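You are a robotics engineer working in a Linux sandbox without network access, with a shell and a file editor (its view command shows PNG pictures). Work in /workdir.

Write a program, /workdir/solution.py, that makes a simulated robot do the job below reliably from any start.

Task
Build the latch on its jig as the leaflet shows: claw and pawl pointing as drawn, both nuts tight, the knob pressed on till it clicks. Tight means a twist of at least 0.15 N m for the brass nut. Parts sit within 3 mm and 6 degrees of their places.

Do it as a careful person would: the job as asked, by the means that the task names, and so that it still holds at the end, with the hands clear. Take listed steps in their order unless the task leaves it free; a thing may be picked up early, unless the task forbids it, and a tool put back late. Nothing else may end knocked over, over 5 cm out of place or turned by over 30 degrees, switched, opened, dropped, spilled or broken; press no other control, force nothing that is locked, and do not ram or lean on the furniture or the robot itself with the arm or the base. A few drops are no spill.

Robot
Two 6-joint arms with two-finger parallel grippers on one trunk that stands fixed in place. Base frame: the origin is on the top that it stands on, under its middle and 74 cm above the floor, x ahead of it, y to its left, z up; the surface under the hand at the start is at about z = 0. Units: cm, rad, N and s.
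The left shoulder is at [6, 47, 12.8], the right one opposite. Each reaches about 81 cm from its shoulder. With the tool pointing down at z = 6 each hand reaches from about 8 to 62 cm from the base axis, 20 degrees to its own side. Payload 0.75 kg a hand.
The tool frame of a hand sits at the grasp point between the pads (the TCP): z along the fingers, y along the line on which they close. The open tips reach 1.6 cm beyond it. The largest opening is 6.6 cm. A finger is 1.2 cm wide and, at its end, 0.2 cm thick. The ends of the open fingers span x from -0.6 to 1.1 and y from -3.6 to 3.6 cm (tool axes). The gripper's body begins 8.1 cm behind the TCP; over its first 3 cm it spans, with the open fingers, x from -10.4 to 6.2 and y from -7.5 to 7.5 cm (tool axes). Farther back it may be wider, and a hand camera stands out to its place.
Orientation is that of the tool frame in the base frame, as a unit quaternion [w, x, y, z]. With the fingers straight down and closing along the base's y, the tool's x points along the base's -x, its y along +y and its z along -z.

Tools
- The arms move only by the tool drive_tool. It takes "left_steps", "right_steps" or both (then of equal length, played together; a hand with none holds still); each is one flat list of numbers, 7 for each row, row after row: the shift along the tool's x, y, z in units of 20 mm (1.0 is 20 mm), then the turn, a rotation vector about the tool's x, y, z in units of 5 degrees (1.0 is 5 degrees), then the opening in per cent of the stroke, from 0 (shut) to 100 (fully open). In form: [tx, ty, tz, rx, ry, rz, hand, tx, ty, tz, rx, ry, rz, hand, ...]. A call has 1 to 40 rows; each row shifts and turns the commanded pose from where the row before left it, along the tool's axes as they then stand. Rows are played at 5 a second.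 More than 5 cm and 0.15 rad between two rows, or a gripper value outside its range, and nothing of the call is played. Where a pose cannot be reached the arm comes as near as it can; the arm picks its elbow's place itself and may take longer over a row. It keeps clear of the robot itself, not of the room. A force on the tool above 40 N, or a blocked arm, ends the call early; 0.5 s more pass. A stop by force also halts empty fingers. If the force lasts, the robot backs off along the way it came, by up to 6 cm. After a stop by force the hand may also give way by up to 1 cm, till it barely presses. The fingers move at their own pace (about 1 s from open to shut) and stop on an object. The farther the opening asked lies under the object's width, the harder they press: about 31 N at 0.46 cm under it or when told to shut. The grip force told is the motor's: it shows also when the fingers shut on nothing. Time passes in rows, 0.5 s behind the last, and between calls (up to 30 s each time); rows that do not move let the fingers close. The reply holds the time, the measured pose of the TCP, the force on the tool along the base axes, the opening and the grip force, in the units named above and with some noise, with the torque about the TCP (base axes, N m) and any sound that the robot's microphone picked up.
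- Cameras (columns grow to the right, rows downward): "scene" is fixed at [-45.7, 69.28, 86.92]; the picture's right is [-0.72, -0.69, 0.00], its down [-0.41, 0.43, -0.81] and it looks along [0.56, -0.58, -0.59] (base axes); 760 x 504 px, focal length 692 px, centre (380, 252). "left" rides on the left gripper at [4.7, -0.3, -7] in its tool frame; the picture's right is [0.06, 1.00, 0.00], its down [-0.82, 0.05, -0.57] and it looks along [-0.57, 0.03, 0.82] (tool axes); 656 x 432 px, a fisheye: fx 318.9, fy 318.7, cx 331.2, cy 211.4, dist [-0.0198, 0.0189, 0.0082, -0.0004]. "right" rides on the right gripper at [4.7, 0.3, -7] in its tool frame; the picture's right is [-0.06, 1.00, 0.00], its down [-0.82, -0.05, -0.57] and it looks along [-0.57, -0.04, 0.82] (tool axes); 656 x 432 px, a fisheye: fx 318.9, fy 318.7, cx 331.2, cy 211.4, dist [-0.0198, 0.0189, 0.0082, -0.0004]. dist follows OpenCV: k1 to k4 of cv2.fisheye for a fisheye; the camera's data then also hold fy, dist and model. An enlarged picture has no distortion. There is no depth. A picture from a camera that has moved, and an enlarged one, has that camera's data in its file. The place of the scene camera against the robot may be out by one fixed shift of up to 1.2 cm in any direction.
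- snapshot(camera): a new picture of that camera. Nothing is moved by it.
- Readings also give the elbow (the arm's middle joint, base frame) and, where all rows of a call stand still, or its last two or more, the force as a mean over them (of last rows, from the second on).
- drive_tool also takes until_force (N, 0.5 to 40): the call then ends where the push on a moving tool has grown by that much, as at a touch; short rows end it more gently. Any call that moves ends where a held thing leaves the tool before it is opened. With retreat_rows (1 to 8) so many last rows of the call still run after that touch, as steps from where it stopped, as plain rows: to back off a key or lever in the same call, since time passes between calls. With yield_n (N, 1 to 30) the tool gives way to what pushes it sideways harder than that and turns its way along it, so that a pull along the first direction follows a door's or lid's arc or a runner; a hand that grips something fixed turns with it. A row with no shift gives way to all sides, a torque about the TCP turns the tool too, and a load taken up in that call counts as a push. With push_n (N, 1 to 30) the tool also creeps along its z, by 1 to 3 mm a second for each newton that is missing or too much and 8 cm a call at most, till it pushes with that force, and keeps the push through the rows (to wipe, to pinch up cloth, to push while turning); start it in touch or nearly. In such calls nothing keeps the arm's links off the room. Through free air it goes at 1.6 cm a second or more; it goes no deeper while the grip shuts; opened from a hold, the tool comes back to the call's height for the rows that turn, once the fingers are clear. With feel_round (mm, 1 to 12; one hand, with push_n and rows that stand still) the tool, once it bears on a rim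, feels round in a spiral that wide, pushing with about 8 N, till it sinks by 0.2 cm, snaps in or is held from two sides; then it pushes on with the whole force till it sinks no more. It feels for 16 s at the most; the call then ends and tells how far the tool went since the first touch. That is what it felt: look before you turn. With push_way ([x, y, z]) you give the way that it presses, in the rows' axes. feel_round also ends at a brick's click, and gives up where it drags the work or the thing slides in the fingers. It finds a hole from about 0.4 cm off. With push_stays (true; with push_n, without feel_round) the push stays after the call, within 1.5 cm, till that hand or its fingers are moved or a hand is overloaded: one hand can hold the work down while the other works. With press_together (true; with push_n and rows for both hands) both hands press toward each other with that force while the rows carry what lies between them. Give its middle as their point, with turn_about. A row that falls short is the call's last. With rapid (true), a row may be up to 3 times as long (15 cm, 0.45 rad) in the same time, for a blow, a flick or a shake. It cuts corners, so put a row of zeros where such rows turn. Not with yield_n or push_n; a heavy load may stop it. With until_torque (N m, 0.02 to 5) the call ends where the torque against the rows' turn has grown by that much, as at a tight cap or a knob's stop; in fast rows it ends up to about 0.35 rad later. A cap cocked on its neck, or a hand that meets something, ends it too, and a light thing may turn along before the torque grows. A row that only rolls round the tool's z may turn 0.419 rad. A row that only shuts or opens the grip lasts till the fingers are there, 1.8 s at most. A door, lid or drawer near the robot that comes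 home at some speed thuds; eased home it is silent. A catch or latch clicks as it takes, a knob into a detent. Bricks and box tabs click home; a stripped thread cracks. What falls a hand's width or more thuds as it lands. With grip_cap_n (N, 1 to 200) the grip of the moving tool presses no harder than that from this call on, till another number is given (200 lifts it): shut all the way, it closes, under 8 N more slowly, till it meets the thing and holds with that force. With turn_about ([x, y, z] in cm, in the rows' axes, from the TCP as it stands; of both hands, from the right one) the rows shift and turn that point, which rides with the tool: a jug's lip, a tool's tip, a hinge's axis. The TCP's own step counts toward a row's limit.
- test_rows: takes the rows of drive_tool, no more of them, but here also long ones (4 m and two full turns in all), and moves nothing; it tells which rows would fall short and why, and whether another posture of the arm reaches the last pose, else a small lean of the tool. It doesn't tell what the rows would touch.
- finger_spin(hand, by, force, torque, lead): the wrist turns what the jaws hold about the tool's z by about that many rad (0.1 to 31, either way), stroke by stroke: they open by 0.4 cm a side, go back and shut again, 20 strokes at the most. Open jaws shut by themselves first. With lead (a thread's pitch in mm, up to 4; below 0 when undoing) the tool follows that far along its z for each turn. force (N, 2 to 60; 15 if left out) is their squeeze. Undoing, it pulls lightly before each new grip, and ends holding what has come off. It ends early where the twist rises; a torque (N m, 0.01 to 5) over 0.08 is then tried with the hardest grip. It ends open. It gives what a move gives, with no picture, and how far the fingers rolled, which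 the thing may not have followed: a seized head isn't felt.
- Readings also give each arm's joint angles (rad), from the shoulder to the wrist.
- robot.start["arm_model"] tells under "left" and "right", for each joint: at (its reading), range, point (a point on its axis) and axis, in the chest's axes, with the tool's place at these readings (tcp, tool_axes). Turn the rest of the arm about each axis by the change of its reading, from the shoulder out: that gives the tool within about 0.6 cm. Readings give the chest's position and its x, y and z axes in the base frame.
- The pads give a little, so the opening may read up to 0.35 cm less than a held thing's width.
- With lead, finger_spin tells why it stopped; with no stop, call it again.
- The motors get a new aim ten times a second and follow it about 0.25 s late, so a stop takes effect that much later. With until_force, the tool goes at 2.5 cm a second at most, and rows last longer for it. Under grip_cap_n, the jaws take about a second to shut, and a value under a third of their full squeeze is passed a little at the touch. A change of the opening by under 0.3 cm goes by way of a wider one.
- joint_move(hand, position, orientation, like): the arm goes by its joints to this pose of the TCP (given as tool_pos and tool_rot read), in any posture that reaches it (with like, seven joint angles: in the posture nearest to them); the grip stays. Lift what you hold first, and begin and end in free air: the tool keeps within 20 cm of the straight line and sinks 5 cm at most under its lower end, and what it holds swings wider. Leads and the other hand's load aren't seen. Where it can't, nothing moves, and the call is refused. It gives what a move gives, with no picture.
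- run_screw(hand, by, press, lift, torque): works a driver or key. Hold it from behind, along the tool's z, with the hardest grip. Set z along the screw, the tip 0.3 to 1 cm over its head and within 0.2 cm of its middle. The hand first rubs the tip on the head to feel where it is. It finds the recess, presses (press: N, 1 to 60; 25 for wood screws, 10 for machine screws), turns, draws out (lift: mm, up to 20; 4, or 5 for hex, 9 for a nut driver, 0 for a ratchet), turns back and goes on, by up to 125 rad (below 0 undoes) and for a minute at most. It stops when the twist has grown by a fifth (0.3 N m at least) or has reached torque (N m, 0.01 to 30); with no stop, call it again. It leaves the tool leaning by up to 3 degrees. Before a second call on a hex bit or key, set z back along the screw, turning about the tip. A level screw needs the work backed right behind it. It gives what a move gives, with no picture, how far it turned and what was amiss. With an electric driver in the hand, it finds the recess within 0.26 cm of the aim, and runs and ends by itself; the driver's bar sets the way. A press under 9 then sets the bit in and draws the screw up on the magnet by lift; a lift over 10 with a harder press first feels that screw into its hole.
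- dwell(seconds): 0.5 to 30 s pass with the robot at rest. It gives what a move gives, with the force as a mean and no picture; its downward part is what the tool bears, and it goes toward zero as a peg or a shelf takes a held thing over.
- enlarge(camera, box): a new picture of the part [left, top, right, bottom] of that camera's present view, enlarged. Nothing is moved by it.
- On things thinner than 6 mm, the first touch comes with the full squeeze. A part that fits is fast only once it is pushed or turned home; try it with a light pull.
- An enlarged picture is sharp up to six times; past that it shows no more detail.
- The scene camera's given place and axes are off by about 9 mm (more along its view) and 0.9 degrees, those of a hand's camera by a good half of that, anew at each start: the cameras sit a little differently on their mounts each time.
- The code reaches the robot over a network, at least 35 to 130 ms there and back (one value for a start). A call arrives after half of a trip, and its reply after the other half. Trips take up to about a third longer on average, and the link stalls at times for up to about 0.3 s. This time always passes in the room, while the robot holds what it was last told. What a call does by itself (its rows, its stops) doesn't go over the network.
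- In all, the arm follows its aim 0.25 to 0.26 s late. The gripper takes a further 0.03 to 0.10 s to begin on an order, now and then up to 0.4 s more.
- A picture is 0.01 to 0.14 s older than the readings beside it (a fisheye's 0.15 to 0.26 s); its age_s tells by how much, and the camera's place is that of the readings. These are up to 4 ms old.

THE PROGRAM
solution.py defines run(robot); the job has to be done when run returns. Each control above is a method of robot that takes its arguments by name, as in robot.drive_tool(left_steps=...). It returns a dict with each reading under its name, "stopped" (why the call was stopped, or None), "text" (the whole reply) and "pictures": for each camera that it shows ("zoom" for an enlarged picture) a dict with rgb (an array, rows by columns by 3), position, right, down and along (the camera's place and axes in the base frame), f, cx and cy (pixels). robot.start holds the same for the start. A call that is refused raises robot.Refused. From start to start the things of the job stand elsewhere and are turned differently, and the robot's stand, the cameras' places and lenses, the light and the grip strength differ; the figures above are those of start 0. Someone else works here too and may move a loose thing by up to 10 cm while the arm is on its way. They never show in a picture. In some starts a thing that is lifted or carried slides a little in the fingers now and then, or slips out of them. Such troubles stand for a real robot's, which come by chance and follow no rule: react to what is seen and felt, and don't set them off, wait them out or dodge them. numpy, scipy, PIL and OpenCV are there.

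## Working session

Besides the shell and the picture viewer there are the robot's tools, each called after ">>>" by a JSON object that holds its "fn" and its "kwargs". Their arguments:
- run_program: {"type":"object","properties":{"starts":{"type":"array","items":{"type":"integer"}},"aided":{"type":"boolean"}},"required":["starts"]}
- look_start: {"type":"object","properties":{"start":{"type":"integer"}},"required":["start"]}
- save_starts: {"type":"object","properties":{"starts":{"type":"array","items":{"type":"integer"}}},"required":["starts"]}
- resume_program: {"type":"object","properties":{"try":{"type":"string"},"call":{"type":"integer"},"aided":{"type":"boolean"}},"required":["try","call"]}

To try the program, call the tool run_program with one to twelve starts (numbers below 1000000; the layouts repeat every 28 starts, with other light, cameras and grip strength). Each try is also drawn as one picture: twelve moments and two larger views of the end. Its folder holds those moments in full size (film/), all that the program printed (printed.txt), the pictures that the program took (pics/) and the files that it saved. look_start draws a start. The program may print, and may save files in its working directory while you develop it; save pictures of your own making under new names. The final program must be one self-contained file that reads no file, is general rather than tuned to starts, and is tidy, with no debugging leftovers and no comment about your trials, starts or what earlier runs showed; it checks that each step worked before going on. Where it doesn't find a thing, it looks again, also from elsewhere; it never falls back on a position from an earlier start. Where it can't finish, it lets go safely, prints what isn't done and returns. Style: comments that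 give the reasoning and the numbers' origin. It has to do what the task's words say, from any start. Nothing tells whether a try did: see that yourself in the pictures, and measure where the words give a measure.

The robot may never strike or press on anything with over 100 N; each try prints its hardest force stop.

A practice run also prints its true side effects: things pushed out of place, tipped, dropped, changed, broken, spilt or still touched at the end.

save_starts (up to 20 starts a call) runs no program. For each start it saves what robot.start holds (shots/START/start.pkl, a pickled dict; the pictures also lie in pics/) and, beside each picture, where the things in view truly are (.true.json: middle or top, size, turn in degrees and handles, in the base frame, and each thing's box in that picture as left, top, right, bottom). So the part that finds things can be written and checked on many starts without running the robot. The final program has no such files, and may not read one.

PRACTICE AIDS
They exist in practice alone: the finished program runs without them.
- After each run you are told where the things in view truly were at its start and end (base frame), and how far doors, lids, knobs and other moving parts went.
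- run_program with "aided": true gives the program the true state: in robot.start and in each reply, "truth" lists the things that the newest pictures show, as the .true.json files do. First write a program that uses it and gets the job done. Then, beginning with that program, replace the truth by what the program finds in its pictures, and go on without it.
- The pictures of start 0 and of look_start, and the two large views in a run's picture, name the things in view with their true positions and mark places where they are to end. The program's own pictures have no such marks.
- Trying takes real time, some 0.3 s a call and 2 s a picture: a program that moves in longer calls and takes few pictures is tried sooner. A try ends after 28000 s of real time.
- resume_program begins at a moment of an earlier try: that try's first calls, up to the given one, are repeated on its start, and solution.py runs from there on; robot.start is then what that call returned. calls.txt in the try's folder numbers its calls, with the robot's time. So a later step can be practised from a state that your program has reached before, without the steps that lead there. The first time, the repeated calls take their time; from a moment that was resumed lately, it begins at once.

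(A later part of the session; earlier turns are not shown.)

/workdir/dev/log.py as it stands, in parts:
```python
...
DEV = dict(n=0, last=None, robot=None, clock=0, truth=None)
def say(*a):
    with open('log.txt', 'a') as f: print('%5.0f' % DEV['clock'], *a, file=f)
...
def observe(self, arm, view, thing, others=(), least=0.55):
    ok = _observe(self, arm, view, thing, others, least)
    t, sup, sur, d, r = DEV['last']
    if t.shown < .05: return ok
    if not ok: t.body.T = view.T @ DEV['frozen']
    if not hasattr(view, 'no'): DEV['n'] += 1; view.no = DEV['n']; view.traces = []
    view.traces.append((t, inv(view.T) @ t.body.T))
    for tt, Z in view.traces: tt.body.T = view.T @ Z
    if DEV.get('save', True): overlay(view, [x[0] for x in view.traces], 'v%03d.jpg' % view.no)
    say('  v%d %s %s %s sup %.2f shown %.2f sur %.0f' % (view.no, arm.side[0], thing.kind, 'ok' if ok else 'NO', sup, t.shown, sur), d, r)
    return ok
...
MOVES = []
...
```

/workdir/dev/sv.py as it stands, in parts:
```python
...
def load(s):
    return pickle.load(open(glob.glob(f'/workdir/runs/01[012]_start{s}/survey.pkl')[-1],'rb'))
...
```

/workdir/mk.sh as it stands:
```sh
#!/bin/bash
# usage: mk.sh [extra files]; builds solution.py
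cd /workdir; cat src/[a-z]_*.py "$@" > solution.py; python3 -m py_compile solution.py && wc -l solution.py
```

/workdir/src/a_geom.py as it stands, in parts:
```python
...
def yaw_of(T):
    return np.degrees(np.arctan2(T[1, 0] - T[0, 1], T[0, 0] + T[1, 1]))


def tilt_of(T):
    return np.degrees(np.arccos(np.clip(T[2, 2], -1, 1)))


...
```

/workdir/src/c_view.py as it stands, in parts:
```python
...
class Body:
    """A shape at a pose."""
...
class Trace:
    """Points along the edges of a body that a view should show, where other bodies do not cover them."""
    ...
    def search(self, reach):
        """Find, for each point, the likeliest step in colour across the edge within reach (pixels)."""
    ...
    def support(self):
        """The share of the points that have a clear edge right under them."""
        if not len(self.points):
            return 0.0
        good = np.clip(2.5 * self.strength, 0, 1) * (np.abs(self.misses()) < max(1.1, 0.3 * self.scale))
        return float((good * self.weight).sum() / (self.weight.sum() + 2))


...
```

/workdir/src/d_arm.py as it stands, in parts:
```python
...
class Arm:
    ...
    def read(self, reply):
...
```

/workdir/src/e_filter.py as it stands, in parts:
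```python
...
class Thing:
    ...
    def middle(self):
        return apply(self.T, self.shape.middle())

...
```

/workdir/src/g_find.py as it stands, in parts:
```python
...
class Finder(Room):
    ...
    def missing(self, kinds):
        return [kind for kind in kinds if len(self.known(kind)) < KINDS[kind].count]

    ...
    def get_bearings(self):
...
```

View /workdir/start0/pics/000_scene.png

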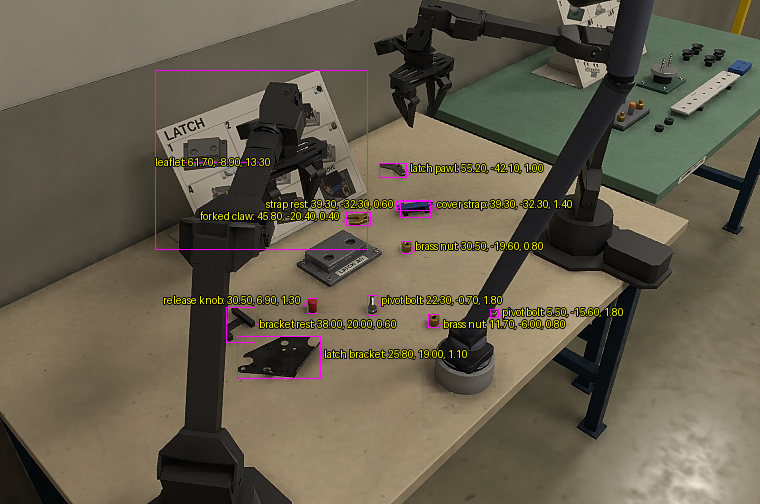

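```bash
cd /workdir; python3 dev/m1.py | head -70; cat dev/m1.py; ls shots/0 shots/0/pics; python3 -c "
import json
for t in json.load(open('shots/0/pics/000_scene.true.json'))['things']: print(t)
"
```

```text
0 cam [-46.  69.  87.] L [34.67, 6.54, 21.77] R [35.17, -28.51, 26.9] [0.0, -0.0, 12.8]
    bracket rest [38.0, 20.0, 0.6] -90; brass nut [11.7, -6.0, 0.8] 22; brass nut [30.5, -19.6, 0.8] -53; cover strap [39.3, -32.3, 1.4] -122; forked claw [45.8, -20.4, 0.4] 140; latch bracket [25.8, 19.0, 1.1] 108; latch pawl [55.2, -42.1, 1.0] 31; leaflet [61.7, -8.9, 13.3] -90; pivot bolt [5.5, -15.6, 1.8] -75; pivot bolt [22.3, -0.7, 1.8] -101; release knob [30.5, 6.9, 1.3] 43; strap rest [39.3, -32.3, 0.6] -122
1 cam [-13.   4. 136.] L [32.5, 13.65, 21.84] R [33.05, -12.2, 21.88] [0.0, 0.02, 12.82]
    bracket rest [35.0, 25.1, 0.6] -64; brass nut [20.4, -36.7, 0.8] -14; brass nut [27.7, 11.3, 0.8] -60; cover strap [36.4, -25.1, 1.4] -102; forked claw [45.7, -23.6, 0.4] 145; latch bracket [30.5, 33.9, 1.1] -171; latch pawl [29.2, -14.5, 1.0] 56; leaflet [61.0, -4.9, 13.3] -91; pivot bolt [18.9, 1.9, 1.8] 74; pivot bolt [41.3, -15.9, 1.8] 2; release knob [49.2, -30.1, 1.3] 106; strap rest [36.4, -25.1, 0.6] -102
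2 cam [ 9. 78. 63.] L [37.29, 18.72, 21.91] R [33.46, -10.99, 21.87] [0.02, 0.01, 12.81]
    bracket rest [35.2, 21.2, 0.6] -73; brass nut [37.0, -5.8, 0.8] 167; brass nut [44.9, -4.3, 0.8] 179; cover strap [44.4, -23.2, 1.4] -91; forked claw [25.1, 4.3, 0.4] -99; latch bracket [36.8, 29.7, 1.7] -7 T7; latch pawl [29.8, -16.9, 1.0] -9; leaflet [59.6, 6.8, 13.3] -90; pivot bolt [15.1, 15.8, 1.8] 108; pivot bolt [20.4, 12.3, 1.8] -38; release knob [38.3, -11.8, 1.3] -146; strap rest [44.4, -23.2, 0.6] -91
3 cam [  7. -12.  99.] L [28.84, 0.89, 21.77] R [34.15, -45.37, 26.97] [0.0, -0.01, 12.79]
    bracket rest [23.7, 5.9, 0.6] -78; brass nut [31.9, 9.6, 0.8] 32; brass nut [47.9, -36.0, 0.8] -68; cover strap [38.9, -31.7, 1.4] -73; forked claw [16.6, -36.9, 0.4] -96; latch bracket [15.6, 1.7, 1.4] -52 T6; latch pawl [27.7, -34.6, 1.0] 99; leaflet [57.1, -9.4, 13.3] -88; pivot bolt [20.7, -26.0, 1.8] -74; pivot bolt [42.1, -22.7, 1.8] -16; release knob [26.9, -26.7, 1.3] -166; strap rest [38.9, -31.7, 0.6] -73
4 cam [-20.  36.  91.] L [36.59, 20.04, 21.87] R [33.1, -12.1, 26.3] [-0.0, -0.0, 12.79]
    bracket rest [32.5, 30.1, 0.6] -108; brass nut [10.1, 9.7, 0.8] -78; brass nut [45.3, -17.6, 0.8] 67; cover strap [32.3, -30.8, 1.4] -67; forked claw [47.7, -32.6, 0.4] 172; latch bracket [35.3, 29.9, 2.3] 170; latch pawl [36.1, -41.4, 1.0] 138; leaflet [62.4, -2.0, 13.3] -90; pivot bolt [35.7, -13.7, 1.8] -112; pivot bolt [36.8, 14.4, 1.8] 59; release knob [43.5, 8.7, 1.3] 101; strap rest [32.3, -30.8, 0.6] -67
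5 cam [ -3. -20. 128.] L [36.65, 19.88, 21.91] R [27.64, -8.21, 27.11] [0.0, -0.0, 12.8]
    bracket rest [38.0, 30.0, 0.6] -90; brass nut [41.1, 15.2, 0.8] -69; brass nut [42.0, -8.7, 0.8] -142; cover strap [44.8, -18.9, 1.4] -113; forked claw [23.4, -19.5, 0.4] -131; latch bracket [28.5, 0.5, 1.6] -33 T6; latch pawl [34.9, -30.4, 1.0] 42; leaflet [61.5, 4.3, 13.3] -93; pivot bolt [20.5, 22.7, 1.8] 49; pivot bolt [39.0, 20.2, 1.8] -95; release knob [26.7, 21.9, 1.3] -32; strap rest [44.8, -18.9, 0.6] -113
6 cam [-26.  68.  81.] L [39.57, 47.07, 20.33] R [28.54, -30.65, 34.16] [-0.01, 0.0, 12.8]
    bracket rest [16.5, 15.2, 0.6] -60; brass nut [5.3, -17.5, 0.8] 114; brass nut [30.9, -0.4, 0.8] 172; cover strap [22.9, -37.7, 1.4] -92; forked claw [20.0, -49.7, 0.4] -22; latch bracket [19.9, 9.2, 1.8] -116 T7; latch pawl [24.2, -21.1, 1.0] -175; leaflet [47.4, -7.0, 13.3] -90; pivot bolt [10.2, -4.2, 1.8] -18; pivot bolt [32.2, -6.9, 1.8] -62; release knob [8.4, -13.2, 1.3] 112; strap rest [22.9, -37.7, 0.6] -92
7 cam [-15.  49.  62.] L [34.85, 4.9, 21.77] R [34.27, -32.87, 26.03] [0.01, 0.0, 12.79]
    bracket rest [30.9, 17.7, 0.6] -91; brass nut [19.3, -16.5, 0.8] 171; brass nut [42.1, 4.8, 0.8] -164; cover strap [40.3, -22.4, 1.4] -99; forked claw [28.8, -29.4, 0.4] -172; latch bracket [21.3, 10.9, 1.1] -50; latch pawl [44.5, -44.4, 1.0] -70; leaflet [61.1, -7.4, 13.3] -86; pivot bolt [34.8, 3.8, 1.8] 23; pivot bolt [46.3, -10.6, 1.8] -155; release knob [45.9, -22.3, 1.3] -175; strap rest [40.3, -22.4, 0.6] -99
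8 cam [ -1.  -7. 109.] L [28.84, 0.38, 21.71] R [29.27, -29.83, 30.4] [-0.01, 0.01, 12.79]
    bracket rest [32.3, 27.6, 0.6] -54; brass nut [24.3, -29.2, 0.8] 20; brass nut [25.0, -37.7, 0.8] -98; cover strap [40.8, -26.5, 1.4] -125; forked claw [25.9, -20.2, 0.4] 89; latch bracket [22.9, 27.6, 1.6] -105 T5; latch pawl [38.6, -44.7, 1.0] 130; leaflet [53.1, 3.7, 13.3] -93; pivot bolt [20.7, 1.8, 1.8] 160; pivot bolt [29.9, 12.2, 1.8] -69; release knob [37.1, 5.8, 1.3] -100; strap rest [40.8, -26.5, 0.6] -125
9 cam [ -8. -42.  83.] L [39.12, 25.88, 21.93] R [35.12, -3.72, 21.71] [0.02, -0.0, 12.8]
    bracket rest [14.8, 24.2, 0.6] -65; brass nut [15.8, -27.1, 0.8] -159; brass nut [17.6, 7.2, 0.8] -131; cover strap [29.7, -15.4, 1.4] -99; forked claw [37.3, 11.2, 0.4] 45; latch bracket [18.9, 23.2, 2.3] -91 T15; latch pawl [15.5, -11.5, 1.0] 173; leaflet [52.5, 4.7, 13.3] -90; pivot bolt [9.8, 4.8, 1.8] -102; pivot bolt [29.7, 20.2, 1.8] -67; release knob [13.7, -1.3, 1.3] 115; strap rest [29.7, -15.4, 0.6] -99
10 cam [-43.  45.  99.] L [35.0, 4.05, 21.7] R [35.53, -34.66, 30.18] [0.01, -0.01, 12.81]
    bracket rest [23.4, 17.7, 0.6] -99; brass nut [18.7, -12.3, 0.8] -25; brass nut [23.9, -17.7, 0.8] -100; cover strap [39.5, -36.6, 1.4] -72; forked claw [20.2, -2.2, 0.4] 99; latch bracket [26.9, 12.3, 2.0] 149 T9; latch pawl [32.4, -22.2, 1.0] 22; leaflet [54.9, -15.3, 13.3] -87; pivot bolt [11.4, -0.9, 1.8] -14; pivot bolt [41.4, -0.7, 1.8] -99; release knob [26.3, -31.5, 1.3] 131; strap rest [39.5, -36.6, 0.6] -72
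11 cam [-32. 103. 134.] L [28.83, 0.89, 21.73] R [33.18, -25.35, 21.99] [-0.01, 0.02, 12.79]
    bracket rest [29.6, 26.1, 0.6] -66; brass nut [18.3, -1.5, 0.8] 64; brass nut [19.8, -11.1, 0.8] 97; cover strap [44.7, -34.8, 1.4] -112; forked claw [44.4, -47.2, 0.4] 150; latch bracket [22.0, 23.6, 1.6] -26 T8; latch pawl [23.5, -45.6, 1.0] -6; leaflet [56.2, -3.1, 13.3] -91; pivot bolt [12.7, -10.2, 1.8] -31; pivot bolt [39.1, 10.2, 1.8] -111; release knob [31.6, -29.9, 1.3] -91; strap rest [44.7, -34.8, 0.6] -112
12 cam [-11.  64.  79.] L [39.62, 46.94, 25.51] R [27.51, -40.7, 26.12] [0.01, -0.0, 12.82]
    brass nut [12.8, -13.4, 0.8] -171; brass nut [36.3, 4.7, 0.8] 56; cover strap [31.9, -28.5, 1.4] -115; forked claw [12.3, -30.0, 0.4] 16; latch bracket [30.4, 14.6, 1.1] -170; latch pawl [25.2, -53.5, 1.0] 161; leaflet [57.4, -16.5, 13.3] -91; pivot bolt [21.9, -20.5, 1.8] 95; pivot bolt [24.2, -35.0, 1.8] -175; release knob [18.5, -26.5, 1.3] -65; strap rest [31.9, -28.5, 0.6] -115
13 cam [-29. -73. 105.] L [35.45, 22.03, 24.11] R [34.2, -8.65, 21.83] [0.0, -0.02, 12.8]
    bracket rest [35.8, 34.1, 0.6] -87; brass nut [16.8, -34.1, 0.8] 75; brass nut [41.0, 15.4, 0.8] -15; cover strap [30.7, -20.0, 1.4] -64; forked claw [39.5, -27.4, 0.4] -78; latch bracket [38.3, 36.1, 2.3] 141; latch pawl [25.7, -2.1, 1.0] -158; leaflet [61.0, 7.4, 13.3] -90; pivot bolt [26.3, 4.9, 1.8] 58; pivot bolt [26.9, 10.8, 1.8] -156; release knob [30.5, 19.6, 1.3] 177; strap rest [30.7, -20.0, 0.6] -64
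14 cam [-28. -59.  63.] L [27.46, 8.83, 27.52] R [30.0, -18.61, 26.88] [-0.0, 0.03, 12.81]
    bracket rest [33.0, 30.0, 0.6] -90; brass nut [39.6, -14.7, 0.8] -90; brass nut [41.9, -35.3, 0.8] 131; cover strap [32.0, -12.4, 1.4] -70; forked claw [20.4, 3.2, 0.4] 73; latch bracket [18.7, 7.9, 1.5] -147 T7; latch pawl [19.7, -32.2, 1.0] 141; leaflet [57.4, 3.0, 13.3] -90; pivot bolt [30.0, 17.5, 1.8] -167; pivot bolt [41.6, 8.1, 1.8] 70; release knob [7.3, -4.9, 1.3] -95; strap rest [32.0, -12.4, 0.6] -70
15 cam [-26. -63. 114.] L [34.15, 8.51, 21.8] R [31.81, -15.21, 21.92] [0.02, 0.0, 12.8]
    bracket rest [44.1, 24.6, 0.6] -113; brass nut [4.9, 11.4, 0.8] 12; brass nut [10.2, -26.5, 0.8] -33; cover strap [32.1, -30.9, 1.4] -57; forked claw [16.0, 0.3, 0.4] -75; latch bracket [42.3, 28.3, 2.3] -102; latch pawl [24.0, -16.9, 1.0] -173; leaflet [55.1, -8.0, 13.3] -89; pivot bolt [25.6, -10.1, 1.8] 158; pivot bolt [34.3, -19.7, 1.8] -55; release knob [18.2, -26.9, 1.3] -164; strap rest [32.1, -30.9, 0.6] -57
16 cam [-27.  51.  59.] L [33.85, 9.84, 25.94] R [31.39, -16.14, 28.57] [-0.0, -0.01, 12.79]
    bracket rest [38.3, 20.8, 0.6] -78; brass nut [33.3, -18.3, 0.8] -80; brass nut [40.2, -31.6, 0.8] -48; cover strap [45.7, -25.0, 1.4] -87; forked claw [21.2, -27.5, 0.4] 119; latch bracket [31.2, 17.1, 1.1] 103; latch pawl [35.4, -10.8, 1.0] 45; leaflet [56.7, 2.6, 13.3] -88; pivot bolt [17.3, -8.9, 1.8] 110; pivot bolt [41.7, -2.6, 1.8] 74; release knob [21.1, -2.7, 1.3] -23; strap rest [45.7, -25.0, 0.6] -87
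17 cam [-36. -51.  65.] L [34.08, 9.0, 21.85] R [28.47, -20.95, 29.95] [-0.01, 0.01, 12.8]
    bracket rest [33.0, 30.0, 0.6] -90; brass nut [22.1, 6.4, 0.8] 159; brass nut [37.4, -29.9, 0.8] -176; cover strap [28.9, -14.3, 1.4] -78; forked claw [31.7, 17.8, 0.4] 145; latch bracket [15.9, 25.5, 1.1] 113; latch pawl [5.8, -22.9, 1.0] -91; leaflet [57.4, 1.5, 13.3] -89; pivot bolt [11.0, -6.7, 1.8] -78; pivot bolt [17.1, -8.9, 1.8] 75; release knob [25.9, 13.6, 1.3] -3; strap rest [28.9, -14.3, 0.6] -78
18 cam [  3. -82.  66.] L [31.81, 15.25, 21.88] R [26.6, -11.07, 27.52] [0.01, -0.0, 12.79]
    bracket rest [33.0, 25.0, 0.6] -90; brass nut [20.1, -22.3, 0.8] -99; brass nut [42.9, 1.0, 0.8] 57; cover strap [40.5, -17.1, 1.4] -52; forked claw [50.2, -35.1, 0.4] 82; latch bracket [17.6, 18.7, 1.1] -178; latch pawl [11.7, -14.6, 1.0] 13; leaflet [57.4, -2.0, 13.3] -90; pivot bolt [22.1, 3.6, 1.8] 150; pivot bolt [43.6, 12.8, 1.8] 171; release knob [25.5, -17.8, 1.3] 129; strap rest [40.5, -17.1, 0.6] -52
19 cam [  3.  15. 100.] L [34.57, 6.72, 21.74] R [30.19, -18.31, 27.33] [-0.0, -0.01, 12.8]
    bracket rest [33.2, 21.1, 0.6] -117; brass nut [24.8, 9.2, 0.8] 150; brass nut [41.8, -20.2, 0.8] 164; cover strap [37.6, -27.5, 1.4] -72; forked claw [20.9, 3.3, 0.4] 176; latch bracket [23.9, 24.5, 1.6] -4 T5; latch pawl [22.9, -10.0, 1.0] 81; leaflet [56.6, 6.1, 13.3] -92; pivot bolt [13.8, 2.1, 1.8] 82; pivot bolt [41.9, -11.0, 1.8] -107; release knob [19.0, -29.0, 1.3] -105; strap rest [37.6, -27.5, 0.6] -72
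20 cam [-23.  60.  85.] L [39.53, 46.94, 20.31] R [29.5, -43.41, 32.22] [0.0, 0.01, 12.82]
    brass nut [17.1, -17.8, 0.8] -101; brass nut [17.6, -31.8, 0.8] 31; cover strap [33.8, -32.2, 1.4] -95; forked claw [36.3, -13.2, 0.4] 132; latch bracket [16.9, -1.6, 1.8] -23 T10; latch pawl [46.7, -42.1, 1.0] -134; leaflet [51.2, -11.6, 13.3] -89; pivot bolt [28.9, -24.8, 1.8] 164; pivot bolt [34.7, 1.9, 1.8] -73; release knob [5.5, -15.4, 1.3] 89; strap rest [33.8, -32.2, 0.6] -95
21 cam [-19.  51.  92.] L [39.56, 46.95, 24.1] R [36.91, -43.72, 24.67] [-0.0, 0.0, 12.8]
    brass nut [11.5, -13.4, 0.8] -66; brass nut [27.2, -38.9, 0.8] 144; cover strap [38.4, -39.6, 1.4] -73; forked claw [36.6, -26.2, 0.4] 96; latch bracket [31.0, 11.3, 1.7] -112 T8; latch pawl [19.7, -31.1, 1.0] -142; leaflet [53.3, -13.9, 13.3] -92; pivot bolt [11.7, 0.7, 1.8] 119; pivot bolt [48.5, 15.7, 1.8] 159; release knob [32.2, -36.6, 1.3] -33; strap rest [38.4, -39.6, 0.6] -73
22 cam [ 16. -71.  61.] L [31.75, 15.46, 28.45] R [33.34, -11.5, 23.89] [0.01, -0.0, 12.8]
    bracket rest [40.1, 30.1, 0.6] -115; brass nut [13.2, -7.4, 0.8] -112; brass nut [22.6, 3.4, 0.8] -53; cover strap [34.4, -23.9, 1.4] -62; forked claw [50.1, -21.6, 0.4] -9; latch bracket [36.6, 23.8, 1.7] 35 T8; latch pawl [36.7, -9.9, 1.0] -77; leaflet [60.3, 5.2, 13.3] -86; pivot bolt [24.0, 15.1, 1.8] -162; pivot bolt [45.9, 10.8, 1.8] -172; release knob [49.2, -27.5, 1.3] -94; strap rest [34.4, -23.9, 0.6] -62
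23 cam [-15.  41.  83.] L [32.15, 14.55, 25.46] R [30.43, -17.93, 26.32] [-0.0, -0.02, 12.81]
    bracket rest [27.2, 22.3, 0.6] -117; brass nut [27.7, -10.5, 0.8] 124; brass nut [31.7, 7.5, 0.8] 142; cover strap [37.5, -37.3, 1.4] -115; forked claw [39.3, -21.4, 0.4] -140; latch bracket [28.2, 25.9, 2.1] -133 T11; latch pawl [28.3, -19.9, 1.0] 110; leaflet [56.9, -7.2, 13.3] -91; pivot bolt [21.6, -16.0, 1.8] -20; pivot bolt [24.9, 6.3, 1.8] 50; release knob [15.4, -22.5, 1.3] 10; strap rest [37.5, -37.3, 0.6] -115
24 cam [-3. 96. 85.] L [33.43, 11.16, 21.85] R [29.84, -18.77, 27.79] [-0.01, -0.0, 12.81]
    bracket rest [43.5, 18.6, 0.6] -72; brass nut [23.8, -38.7, 0.8] 40; brass nut [27.3, 2.7, 0.8] -137; cover strap [38.7, -12.6, 1.4] -67; forked claw [46.5, 8.9, 0.4] 108; latch bracket [39.3, 26.4, 1.1] 70; latch pawl [25.1, -22.5, 1.0] -146; leaflet [61.5, 6.7, 13.3] -92; pivot bolt [9.8, 6.4, 1.8] -52; pivot bolt [23.7, 20.0, 1.8] 102; release knob [8.2, -8.9, 1.3] 97; strap rest [38.7, -12.6, 0.6] -67
25 cam [ -8. -22.  99.] L [33.65, 10.41, 21.83] R [31.39, -16.13, 21.96] [0.0, 0.0, 12.8]
    bracket rest [28.1, 16.5, 0.6] -83; brass nut [39.1, -26.8, 0.8] 110; brass nut [47.6, 3.5, 0.8] 153; cover strap [45.1, -36.4, 1.4] -74; forked claw [42.5, -20.8, 0.4] -135; latch bracket [30.0, 19.3, 2.3] 139; latch pawl [18.3, -21.9, 1.0] -148; leaflet [62.4, -7.0, 13.3] -90; pivot bolt [29.2, 1.3, 1.8] -17; pivot bolt [41.1, 7.7, 1.8] 64; release knob [51.2, -31.6, 1.3] 156; strap rest [45.1, -36.4, 0.6] -74
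26 cam [-28.  51.  78.] L [34.31, 35.39, 28.8] R [28.78, -2.28, 21.79] [-0.01, -0.0, 12.79]
    bracket rest [28.3, 30.4, 0.6] -80; brass nut [8.9, -12.2, 0.8] -54; brass nut [32.9, 19.2, 0.8] -44; cover strap [34.8, -22.0, 1.4] -96; forked claw [26.9, -21.3, 0.4] 151; latch bracket [21.7, 23.3, 1.1] 22; latch pawl [24.2, -11.8, 1.0] 28; leaflet [51.8, -2.1, 13.3] -89; pivot bolt [6.3, 18.9, 1.8] -36; pivot bolt [38.1, 7.9, 1.8] -142; release knob [14.3, -8.8, 1.3] 23; strap rest [34.8, -22.0, 0.6] -96
27 cam [-12. -83.  65.] L [28.74, 1.28, 21.75] R [30.3, -34.81, 25.39] [0.0, -0.01, 12.8]
    bracket rest [38.0, 20.0, 0.6] -90; brass nut [22.4, -23.2, 0.8] 104; brass nut [24.9, -0.1, 0.8] 3; cover strap [43.1, -31.0, 1.4] -83; forked claw [38.7, -54.3, 0.4] -69; latch bracket [40.2, 9.1, 1.1] 158; latch pawl [29.7, -38.0, 1.0] -103; leaflet [62.7, -9.3, 13.3] -90; pivot bolt [24.3, -16.3, 1.8] -2; pivot bolt [32.2, -20.0, 1.8] 133; release knob [45.4, -20.0, 1.3] -75; strap rest [43.1, -31.0, 0.6] -83
dict_keys(['stopped', 'text', 'clock', 'left_tool_pos', 'left_tool_rot', 'left_wrist_force', 'left_torque', 'left_opening', 'left_gripper_force', 'left_joint angles', 'left_elbow', 'right_tool_pos', 'right_tool_rot', 'right_wrist_force', 'right_torque', 'right_opening', 'right_gripper_force', 'right_joint angles', 'right_elbow', 'chest position', 'chest axes', 'pictures', 'arm_model'])
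import pickle,numpy as np,cv2,json
for k in range(0,28,6):
    ims=[]
    for s in range(k,min(k+6,28)):
        d=pickle.load(open(f'shots/{s}/start.pkl','rb'))
        im=d['scene']['rgb'].copy() if 'scene' in d else d['pictures']['scene']['rgb'].copy()
        cv2.putText(im,str(s),(5,30),0,1,(255,255,0),2)
        ims.append(im)
    while len(ims)<6: ims.append(ims[0]*0)
    m=np.vstack([np.hstack(ims[i:i+2]) for i in (0,2,4)])
    cv2.imwrite(f'view/scenes{k}.png',m[...,::-1])
for s in range(28):
    d=pickle.load(open(f'shots/{s}/start.pkl','rb'))
    th={}
    for c in ('scene','left','right'):
        for t in json.load(open(f'shots/{s}/pics/000_{c}.true.json'))['things']:
            th[(t['name'],tuple(t['centre']))]=t
    print(s,'cam',np.round(d['pictures']['scene']['position']),'L',d['left_tool_pos'],'R',d['right_tool_pos'], d['chest position'])
    print('   ', '; '.join(f"{t['name']} {t['centre']} {t['yaw']:.0f}"+(f" T{t['tilt']}" if t['tilt'] else '') for k,t in sorted(th.items())))
print(d.keys())
shots/0:
pics
start.pkl

shots/0/pics:
000_left.json
000_left.png
000_left.true.json
000_right.json
000_right.png
000_right.true.json
000_scene.json
000_scene.png
000_scene.true.json
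{'name': 'latch bracket', 'centre': [25.8, 19.0, 1.1], 'size': [12.5, 11.3, 2.1], 'yaw': 108.0, 'tilt': 0, 'foot_top_z': [0.0, 2.1], 'box': [237, 336, 320, 378]}
{'name': 'pivot bolt', 'centre': [5.5, -15.6, 1.8], 'size': [2.2, 1.9, 3.7], 'yaw': -75.0, 'tilt': 0, 'foot_top_z': [0.0, 3.7], 'box': [490, 309, 498, 317]}
{'name': 'pivot bolt', 'centre': [22.3, -0.7, 1.8], 'size': [2.2, 1.9, 3.7], 'yaw': -101.0, 'tilt': 0, 'foot_top_z': [0.0, 3.7], 'box': [367, 295, 377, 315]}
{'name': 'forked claw', 'centre': [45.8, -20.4, 0.4], 'size': [3.9, 5.1, 0.8], 'yaw': 140.0, 'tilt': 0, 'foot_top_z': [0.0, 0.8], 'box': [346, 212, 370, 225]}
{'name': 'latch pawl', 'centre': [55.2, -42.1, 1.0], 'size': [7.2, 4.8, 2.0], 'yaw': 31.0, 'tilt': 0, 'foot_top_z': [0.0, 2.0], 'box': [379, 163, 406, 177]}
{'name': 'cover strap', 'centre': [39.3, -32.3, 1.4], 'size': [8.7, 1.9, 0.4], 'yaw': -122.0, 'tilt': 0, 'foot_top_z': [1.2, 1.6], 'box': [396, 201, 433, 210]}
{'name': 'brass nut', 'centre': [30.5, -19.6, 0.8], 'size': [2.0, 2.0, 1.6], 'yaw': -53.0, 'tilt': 0, 'foot_top_z': [0.0, 1.6], 'box': [401, 241, 411, 253]}
{'name': 'brass nut', 'centre': [11.7, -6.0, 0.8], 'size': [2.0, 2.0, 1.6], 'yaw': 22.0, 'tilt': 0, 'foot_top_z': [0.0, 1.6], 'box': [428, 314, 439, 327]}
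{'name': 'release knob', 'centre': [30.5, 6.9, 1.3], 'size': [1.8, 1.8, 2.6], 'yaw': 43.0, 'tilt': 0, 'foot_top_z': [0.0, 2.6], 'box': [307, 298, 317, 313]}
{'name': 'bracket rest', 'centre': [38.0, 20.0, 0.6], 'size': [6.0, 6.0, 1.2], 'yaw': -90.0, 'tilt': 0, 'foot_top_z': [0.0, 1.2], 'box': [226, 307, 255, 342]}
{'name': 'strap rest', 'centre': [39.3, -32.3, 0.6], 'size': [6.0, 4.0, 1.2], 'yaw': -122.0, 'tilt': 0, 'foot_top_z': [0.0, 1.2], 'box': [400, 200, 430, 217]}
{'name': 'leaflet', 'centre': [61.7, -8.9, 13.3], 'size': [42.0, 19.3, 26.5], 'yaw': -90.0, 'tilt': 0, 'foot_top_z': [0.0, 26.5], 'box': [155, 70, 367, 249]}
```

```bash
cd /workdir; python3 - <<'E'
s=open('dev/log.py').read()
s=s.replace("""    if not ok: t.body.T = view.T @ DEV['frozen']
""","""    if ok:
        t = Trace(view, Body(thing.shape, thing.T), [o for o in others if o is not thing])
        if len(t.points): t.search(2.5)
    else: t.body.T = view.T @ DEV['frozen']
""")
s=s.replace("""'ok' if ok else 'NO', sup, t.shown, sur), d, r)""","""'ok' if ok else 'NO', sup, t.shown, sur), d, r, 'post %.2f' % t.support() if ok else '')""")
s+='''
def dump(room, name):
    pickle.dump(dict(things=[(t.kind, t.T) for t in room.things], errors={a.side: a.errors for a in room.arms}, q={a.side: a.q for a in room.arms}), open(name, 'wb'))
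'''
open('dev/log.py','w').write(s)
E
cat > dev/exp5.py <<'E'
def run(robot):
    t0 = time.process_time()
    room = Finder(robot)
    try:
        jig = room.get_bearings()
    except Trouble as e:
        say('TROUBLE', e); print(e)
    dump(room, 'room.pkl'); pickle.dump(MOVES, open('moves.pkl', 'wb'))
    for t in room.things: say(t.kind, t.middle(), '%.0f %.0f' % (yaw_of(t.T), tilt_of(t.T)))
    print(room.missing(KINDS), DEV['calls'], DEV['n'], '%.0f' % (time.process_time() - t0))
E
./mk.sh dev/log.py dev/exp5.py
```

```text
1348 solution.py
```

>>> {"fn": "run_program", "kwargs": {"starts": [0,6,8,11,12,15,17,26], "aided": true}}

```text
start 0: the program ran to its end; ended at 120 s after 37 calls; force stops 0; side effects: none; picture: runs/012_start0/film.png
truly, at the start (base frame, cm): latch bracket middle [25.8, 19.0, 1.1], turned 108.0 degrees; pivot bolt middle [5.5, -15.6, 1.8], turned -75.0 degrees; pivot bolt middle [22.3, -0.7, 1.8], turned -101.0 degrees; forked claw middle [45.8, -20.4, 0.4], turned 140.0 degrees; latch pawl middle [55.2, -42.1, 1.0], turned 31.0 degrees; cover strap middle [39.3, -32.3, 1.4], turned -122.0 degrees; brass nut middle [30.5, -19.6, 0.8], turned -53.0 degrees; brass nut middle [11.7, -6.0, 0.8], turned 22.0 degrees; release knob middle [30.5, 6.9, 1.3], turned 43.0 degrees; bracket rest middle [38.0, 20.0, 0.6], turned -90.0 degrees; strap rest middle [39.3, -32.3, 0.6], turned -122.0 degrees; leaflet middle [61.7, -8.9, 13.3], turned -90.0 degrees
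truly, at the end (base frame, cm): latch bracket middle [25.8, 19.0, 1.1], turned 108.0 degrees; pivot bolt middle [5.5, -15.6, 1.8], turned -75.0 degrees; pivot bolt middle [22.3, -0.7, 1.8], turned -101.0 degrees; forked claw middle [45.8, -20.4, 0.4], turned 140.0 degrees; latch pawl middle [55.2, -42.1, 1.0], turned 31.0 degrees; cover strap middle [39.3, -32.3, 1.4], turned -122.0 degrees; brass nut middle [30.5, -19.6, 0.8], turned -53.0 degrees; brass nut middle [11.7, -6.0, 0.8], turned 22.0 degrees; release knob middle [30.5, 6.9, 1.3], turned 43.0 degrees; bracket rest middle [38.0, 20.0, 0.6], turned -90.0 degrees; strap rest middle [39.3, -32.3, 0.6], turned -122.0 degrees
[] 22 13 28

start 6: the program ran to its end; ended at 110 s after 36 calls; force stops 0; side effects: none; picture: runs/012_start6/film.png
truly, at the start (base frame, cm): latch bracket middle [19.9, 9.2, 1.8], turned -116.0 degrees; pivot bolt middle [10.2, -4.2, 1.8], turned -18.0 degrees; pivot bolt middle [32.2, -6.9, 1.8], turned -62.0 degrees; forked claw middle [20.0, -49.7, 0.4], turned -22.0 degrees; latch pawl middle [24.2, -21.1, 1.0], turned -175.0 degrees; cover strap middle [22.9, -37.7, 1.4], turned -92.0 degrees; brass nut middle [5.3, -17.5, 0.8], turned 114.0 degrees; brass nut middle [30.9, -0.4, 0.8], turned 172.0 degrees; release knob middle [8.4, -13.2, 1.3], turned 112.0 degrees; strap rest middle [22.9, -37.7, 0.6], turned -92.0 degrees; leaflet middle [47.4, -7.0, 13.3], turned -90.0 degrees; bracket rest middle [16.5, 15.2, 0.6], turned -60.0 degrees
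truly, at the end (base frame, cm): latch bracket middle [19.9, 9.2, 1.8], turned -116.0 degrees; pivot bolt middle [10.2, -4.2, 1.8], turned -18.0 degrees; pivot bolt middle [32.2, -6.9, 1.8], turned -62.0 degrees; forked claw middle [20.0, -49.7, 0.4], turned -22.0 degrees; latch pawl middle [24.2, -21.1, 1.0], turned -175.0 degrees; cover strap middle [22.9, -37.7, 1.4], turned -92.0 degrees; brass nut middle [5.3, -17.5, 0.8], turned 114.0 degrees; brass nut middle [30.9, -0.4, 0.8], turned 172.0 degrees; release knob middle [8.4, -13.2, 1.3], turned 112.0 degrees; strap rest middle [22.9, -37.7, 0.6], turned -92.0 degrees; bracket rest middle [16.5, 15.2, 0.6], turned -60.0 degrees; leaflet middle [47.4, -7.0, 13.3], turned -90.0 degrees
[] 21 13 29

start 8: the program ran to its end; ended at 109 s after 35 calls; force stops 0; side effects: none; picture: runs/012_start8/film.png
truly, at the start (base frame, cm): latch bracket middle [22.9, 27.6, 1.6], turned -105.0 degrees; pivot bolt middle [29.9, 12.2, 1.8], turned -69.0 degrees; pivot bolt middle [20.7, 1.8, 1.8], turned 160.0 degrees; forked claw middle [25.9, -20.2, 0.4], turned 89.0 degrees; latch pawl middle [38.6, -44.7, 1.0], turned 130.0 degrees; cover strap middle [40.8, -26.5, 1.4], turned -125.0 degrees; brass nut middle [25.0, -37.7, 0.8], turned -98.0 degrees; brass nut middle [24.3, -29.2, 0.8], turned 20.0 degrees; release knob middle [37.1, 5.8, 1.3], turned -100.0 degrees; leaflet middle [53.1, 3.7, 13.3], turned -93.0 degrees; strap rest middle [40.8, -26.5, 0.6], turned -125.0 degrees; bracket rest middle [32.3, 27.6, 0.6], turned -54.0 degrees
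truly, at the end (base frame, cm): latch bracket middle [22.9, 27.6, 1.6], turned -105.0 degrees; pivot bolt middle [29.9, 12.2, 1.8], turned -69.0 degrees; pivot bolt middle [20.7, 1.8, 1.8], turned 160.0 degrees; forked claw middle [25.9, -20.2, 0.4], turned 89.0 degrees; latch pawl middle [38.6, -44.7, 1.0], turned 130.0 degrees; cover strap middle [40.8, -26.5, 1.4], turned -125.0 degrees; brass nut middle [25.0, -37.7, 0.8], turned -98.0 degrees; brass nut middle [24.3, -29.2, 0.8], turned 20.0 degrees; release knob middle [37.1, 5.8, 1.3], turned -100.0 degrees; bracket rest middle [32.3, 27.6, 0.6], turned -54.0 degrees; strap rest middle [40.8, -26.5, 0.6], turned -125.0 degrees
[] 21 12 29

start 11: the program ran to its end; ended at 114 s after 37 calls; force stops 0; side effects: none; picture: runs/012_start11/film.png
truly, at the start (base frame, cm): latch bracket middle [22.0, 23.6, 1.6], turned -26.0 degrees; pivot bolt middle [12.7, -10.2, 1.8], turned -31.0 degrees; pivot bolt middle [39.1, 10.2, 1.8], turned -111.0 degrees; forked claw middle [44.4, -47.2, 0.4], turned 150.0 degrees; latch pawl middle [23.5, -45.6, 1.0], turned -6.0 degrees; cover strap middle [44.7, -34.8, 1.4], turned -112.0 degrees; brass nut middle [18.3, -1.5, 0.8], turned 64.0 degrees; brass nut middle [19.8, -11.1, 0.8], turned 97.0 degrees; release knob middle [31.6, -29.9, 1.3], turned -91.0 degrees; strap rest middle [44.7, -34.8, 0.6], turned -112.0 degrees; leaflet middle [56.2, -3.1, 13.3], turned -91.0 degrees; bracket rest middle [29.6, 26.1, 0.6], turned -66.0 degrees
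truly, at the end (base frame, cm): latch bracket middle [22.0, 23.6, 1.6], turned -26.0 degrees; pivot bolt middle [12.7, -10.2, 1.8], turned -31.0 degrees; pivot bolt middle [39.1, 10.2, 1.8], turned -111.0 degrees; forked claw middle [44.4, -47.2, 0.4], turned 150.0 degrees; latch pawl middle [23.5, -45.6, 1.0], turned -6.0 degrees; cover strap middle [44.7, -34.8, 1.4], turned -112.0 degrees; brass nut middle [18.3, -1.5, 0.8], turned 64.0 degrees; brass nut middle [19.8, -11.1, 0.8], turned 97.0 degrees; release knob middle [31.6, -29.9, 1.3], turned -91.0 degrees; bracket rest middle [29.6, 26.1, 0.6], turned -66.0 degrees; strap rest middle [44.7, -34.8, 0.6], turned -112.0 degrees
[] 22 13 30

start 12: the program ran to its end; ended at 97 s after 33 calls; force stops 0; side effects: none; picture: runs/012_start12/film.png
truly, at the start (base frame, cm): latch bracket middle [30.4, 14.6, 1.1], turned -170.0 degrees; pivot bolt middle [24.2, -35.0, 1.8], turned -175.0 degrees; pivot bolt middle [21.9, -20.5, 1.8], turned 95.0 degrees; forked claw middle [12.3, -30.0, 0.4], turned 16.0 degrees; latch pawl middle [25.2, -53.5, 1.0], turned 161.0 degrees; cover strap middle [31.9, -28.5, 1.4], turned -115.0 degrees; brass nut middle [36.3, 4.7, 0.8], turned 56.0 degrees; brass nut middle [12.8, -13.4, 0.8], turned -171.0 degrees; release knob middle [18.5, -26.5, 1.3], turned -65.0 degrees; strap rest middle [31.9, -28.5, 0.6], turned -115.0 degrees; leaflet middle [57.4, -16.5, 13.3], turned -91.0 degrees
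truly, at the end (base frame, cm): latch bracket middle [30.4, 14.6, 1.1], turned -170.0 degrees; pivot bolt middle [24.2, -35.0, 1.8], turned -175.0 degrees; pivot bolt middle [21.9, -20.5, 1.8], turned 95.0 degrees; forked claw middle [12.3, -30.0, 0.4], turned 16.0 degrees; latch pawl middle [25.2, -53.5, 1.0], turned 161.0 degrees; cover strap middle [31.9, -28.5, 1.4], turned -115.0 degrees; brass nut middle [36.3, 4.7, 0.8], turned 56.0 degrees; brass nut middle [12.8, -13.4, 0.8], turned -171.0 degrees; release knob middle [18.5, -26.5, 1.3], turned -65.0 degrees; strap rest middle [31.9, -28.5, 0.6], turned -115.0 degrees; bracket rest middle [21.8, 9.9, 0.6], turned -89.0 degrees
[] 19 13 31

start 15: the program ran to its end; ended at 100 s after 35 calls; force stops 0; side effects: none; picture: runs/012_start15/film.png
truly, at the start (base frame, cm): latch bracket middle [42.3, 28.3, 2.3], turned -102.0 degrees; pivot bolt middle [34.3, -19.7, 1.8], turned -55.0 degrees; pivot bolt middle [25.6, -10.1, 1.8], turned 158.0 degrees; forked claw middle [16.0, 0.3, 0.4], turned -75.0 degrees; latch pawl middle [24.0, -16.9, 1.0], turned -173.0 degrees; cover strap middle [32.1, -30.9, 1.4], turned -57.0 degrees; brass nut middle [4.9, 11.4, 0.8], turned 12.0 degrees; brass nut middle [10.2, -26.5, 0.8], turned -33.0 degrees; release knob middle [18.2, -26.9, 1.3], turned -164.0 degrees; strap rest middle [32.1, -30.9, 0.6], turned -57.0 degrees; leaflet middle [55.1, -8.0, 13.3], turned -89.0 degrees; bracket rest middle [44.1, 24.6, 0.6], turned -113.0 degrees
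truly, at the end (base frame, cm): latch bracket middle [42.3, 28.3, 2.3], turned -102.0 degrees; pivot bolt middle [34.3, -19.7, 1.8], turned -55.0 degrees; pivot bolt middle [25.6, -10.1, 1.8], turned 158.0 degrees; forked claw middle [16.0, 0.3, 0.4], turned -75.0 degrees; latch pawl middle [24.0, -16.9, 1.0], turned -173.0 degrees; cover strap middle [32.1, -30.9, 1.4], turned -57.0 degrees; brass nut middle [4.9, 11.4, 0.8], turned 12.0 degrees; brass nut middle [10.2, -26.5, 0.8], turned -33.0 degrees; release knob middle [18.2, -26.9, 1.3], turned -164.0 degrees; bracket rest middle [44.1, 24.6, 0.6], turned -113.0 degrees; strap rest middle [32.1, -30.9, 0.6], turned -57.0 degrees
['bracket rest'] 20 13 26

start 17: the program ran to its end; ended at 88 s after 31 calls; force stops 0; side effects: none; picture: runs/012_start17/film.png
truly, at the start (base frame, cm): latch bracket middle [15.9, 25.5, 1.1], turned 113.0 degrees; pivot bolt middle [11.0, -6.7, 1.8], turned -78.0 degrees; pivot bolt middle [17.1, -8.9, 1.8], turned 75.0 degrees; forked claw middle [31.7, 17.8, 0.4], turned 145.0 degrees; latch pawl middle [5.8, -22.9, 1.0], turned -91.0 degrees; cover strap middle [28.9, -14.3, 1.4], turned -78.0 degrees; brass nut middle [37.4, -29.9, 0.8], turned -176.0 degrees; brass nut middle [22.1, 6.4, 0.8], turned 159.0 degrees; release knob middle [25.9, 13.6, 1.3], turned -3.0 degrees; leaflet middle [57.4, 1.5, 13.3], turned -89.0 degrees; bracket rest middle [33.0, 30.0, 0.6], turned -90.0 degrees; strap rest middle [28.9, -14.3, 0.6], turned -78.0 degrees
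truly, at the end (base frame, cm): latch bracket middle [15.9, 25.5, 1.1], turned 113.0 degrees; pivot bolt middle [11.0, -6.7, 1.8], turned -78.0 degrees; pivot bolt middle [17.1, -8.9, 1.8], turned 75.0 degrees; forked claw middle [31.7, 17.8, 0.4], turned 145.0 degrees; latch pawl middle [5.8, -22.9, 1.0], turned -91.0 degrees; cover strap middle [28.9, -14.3, 1.4], turned -78.0 degrees; brass nut middle [37.4, -29.9, 0.8], turned -176.0 degrees; brass nut middle [22.1, 6.4, 0.8], turned 159.0 degrees; release knob middle [25.9, 13.6, 1.3], turned -3.0 degrees; bracket rest middle [33.0, 30.0, 0.6], turned -90.0 degrees; strap rest middle [28.9, -14.3, 0.6], turned -78.0 degrees
[] 18 12 27

start 26: the program ran to its end; ended at 113 s after 36 calls; force stops 0; side effects: none; picture: runs/012_start26/film.png
truly, at the start (base frame, cm): latch bracket middle [21.7, 23.3, 1.1], turned 22.0 degrees; pivot bolt middle [38.1, 7.9, 1.8], turned -142.0 degrees; pivot bolt middle [6.3, 18.9, 1.8], turned -36.0 degrees; forked claw middle [26.9, -21.3, 0.4], turned 151.0 degrees; latch pawl middle [24.2, -11.8, 1.0], turned 28.0 degrees; cover strap middle [34.8, -22.0, 1.4], turned -96.0 degrees; brass nut middle [32.9, 19.2, 0.8], turned -44.0 degrees; brass nut middle [8.9, -12.2, 0.8], turned -54.0 degrees; release knob middle [14.3, -8.8, 1.3], turned 23.0 degrees; leaflet middle [51.8, -2.1, 13.3], turned -89.0 degrees; strap rest middle [34.8, -22.0, 0.6], turned -96.0 degrees; bracket rest middle [28.3, 30.4, 0.6], turned -80.0 degrees
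truly, at the end (base frame, cm): latch bracket middle [21.7, 23.3, 1.1], turned 22.0 degrees; pivot bolt middle [38.1, 7.9, 1.8], turned -142.0 degrees; pivot bolt middle [6.3, 18.9, 1.8], turned -36.0 degrees; forked claw middle [26.9, -21.3, 0.4], turned 151.0 degrees; latch pawl middle [24.2, -11.8, 1.0], turned 28.0 degrees; cover strap middle [34.8, -22.0, 1.4], turned -96.0 degrees; brass nut middle [32.9, 19.2, 0.8], turned -44.0 degrees; brass nut middle [8.9, -12.2, 0.8], turned -54.0 degrees; release knob middle [14.3, -8.8, 1.3], turned 23.0 degrees; strap rest middle [34.8, -22.0, 0.6], turned -96.0 degrees; bracket rest middle [28.3, 30.4, 0.6], turned -80.0 degrees
[] 22 12 26
```

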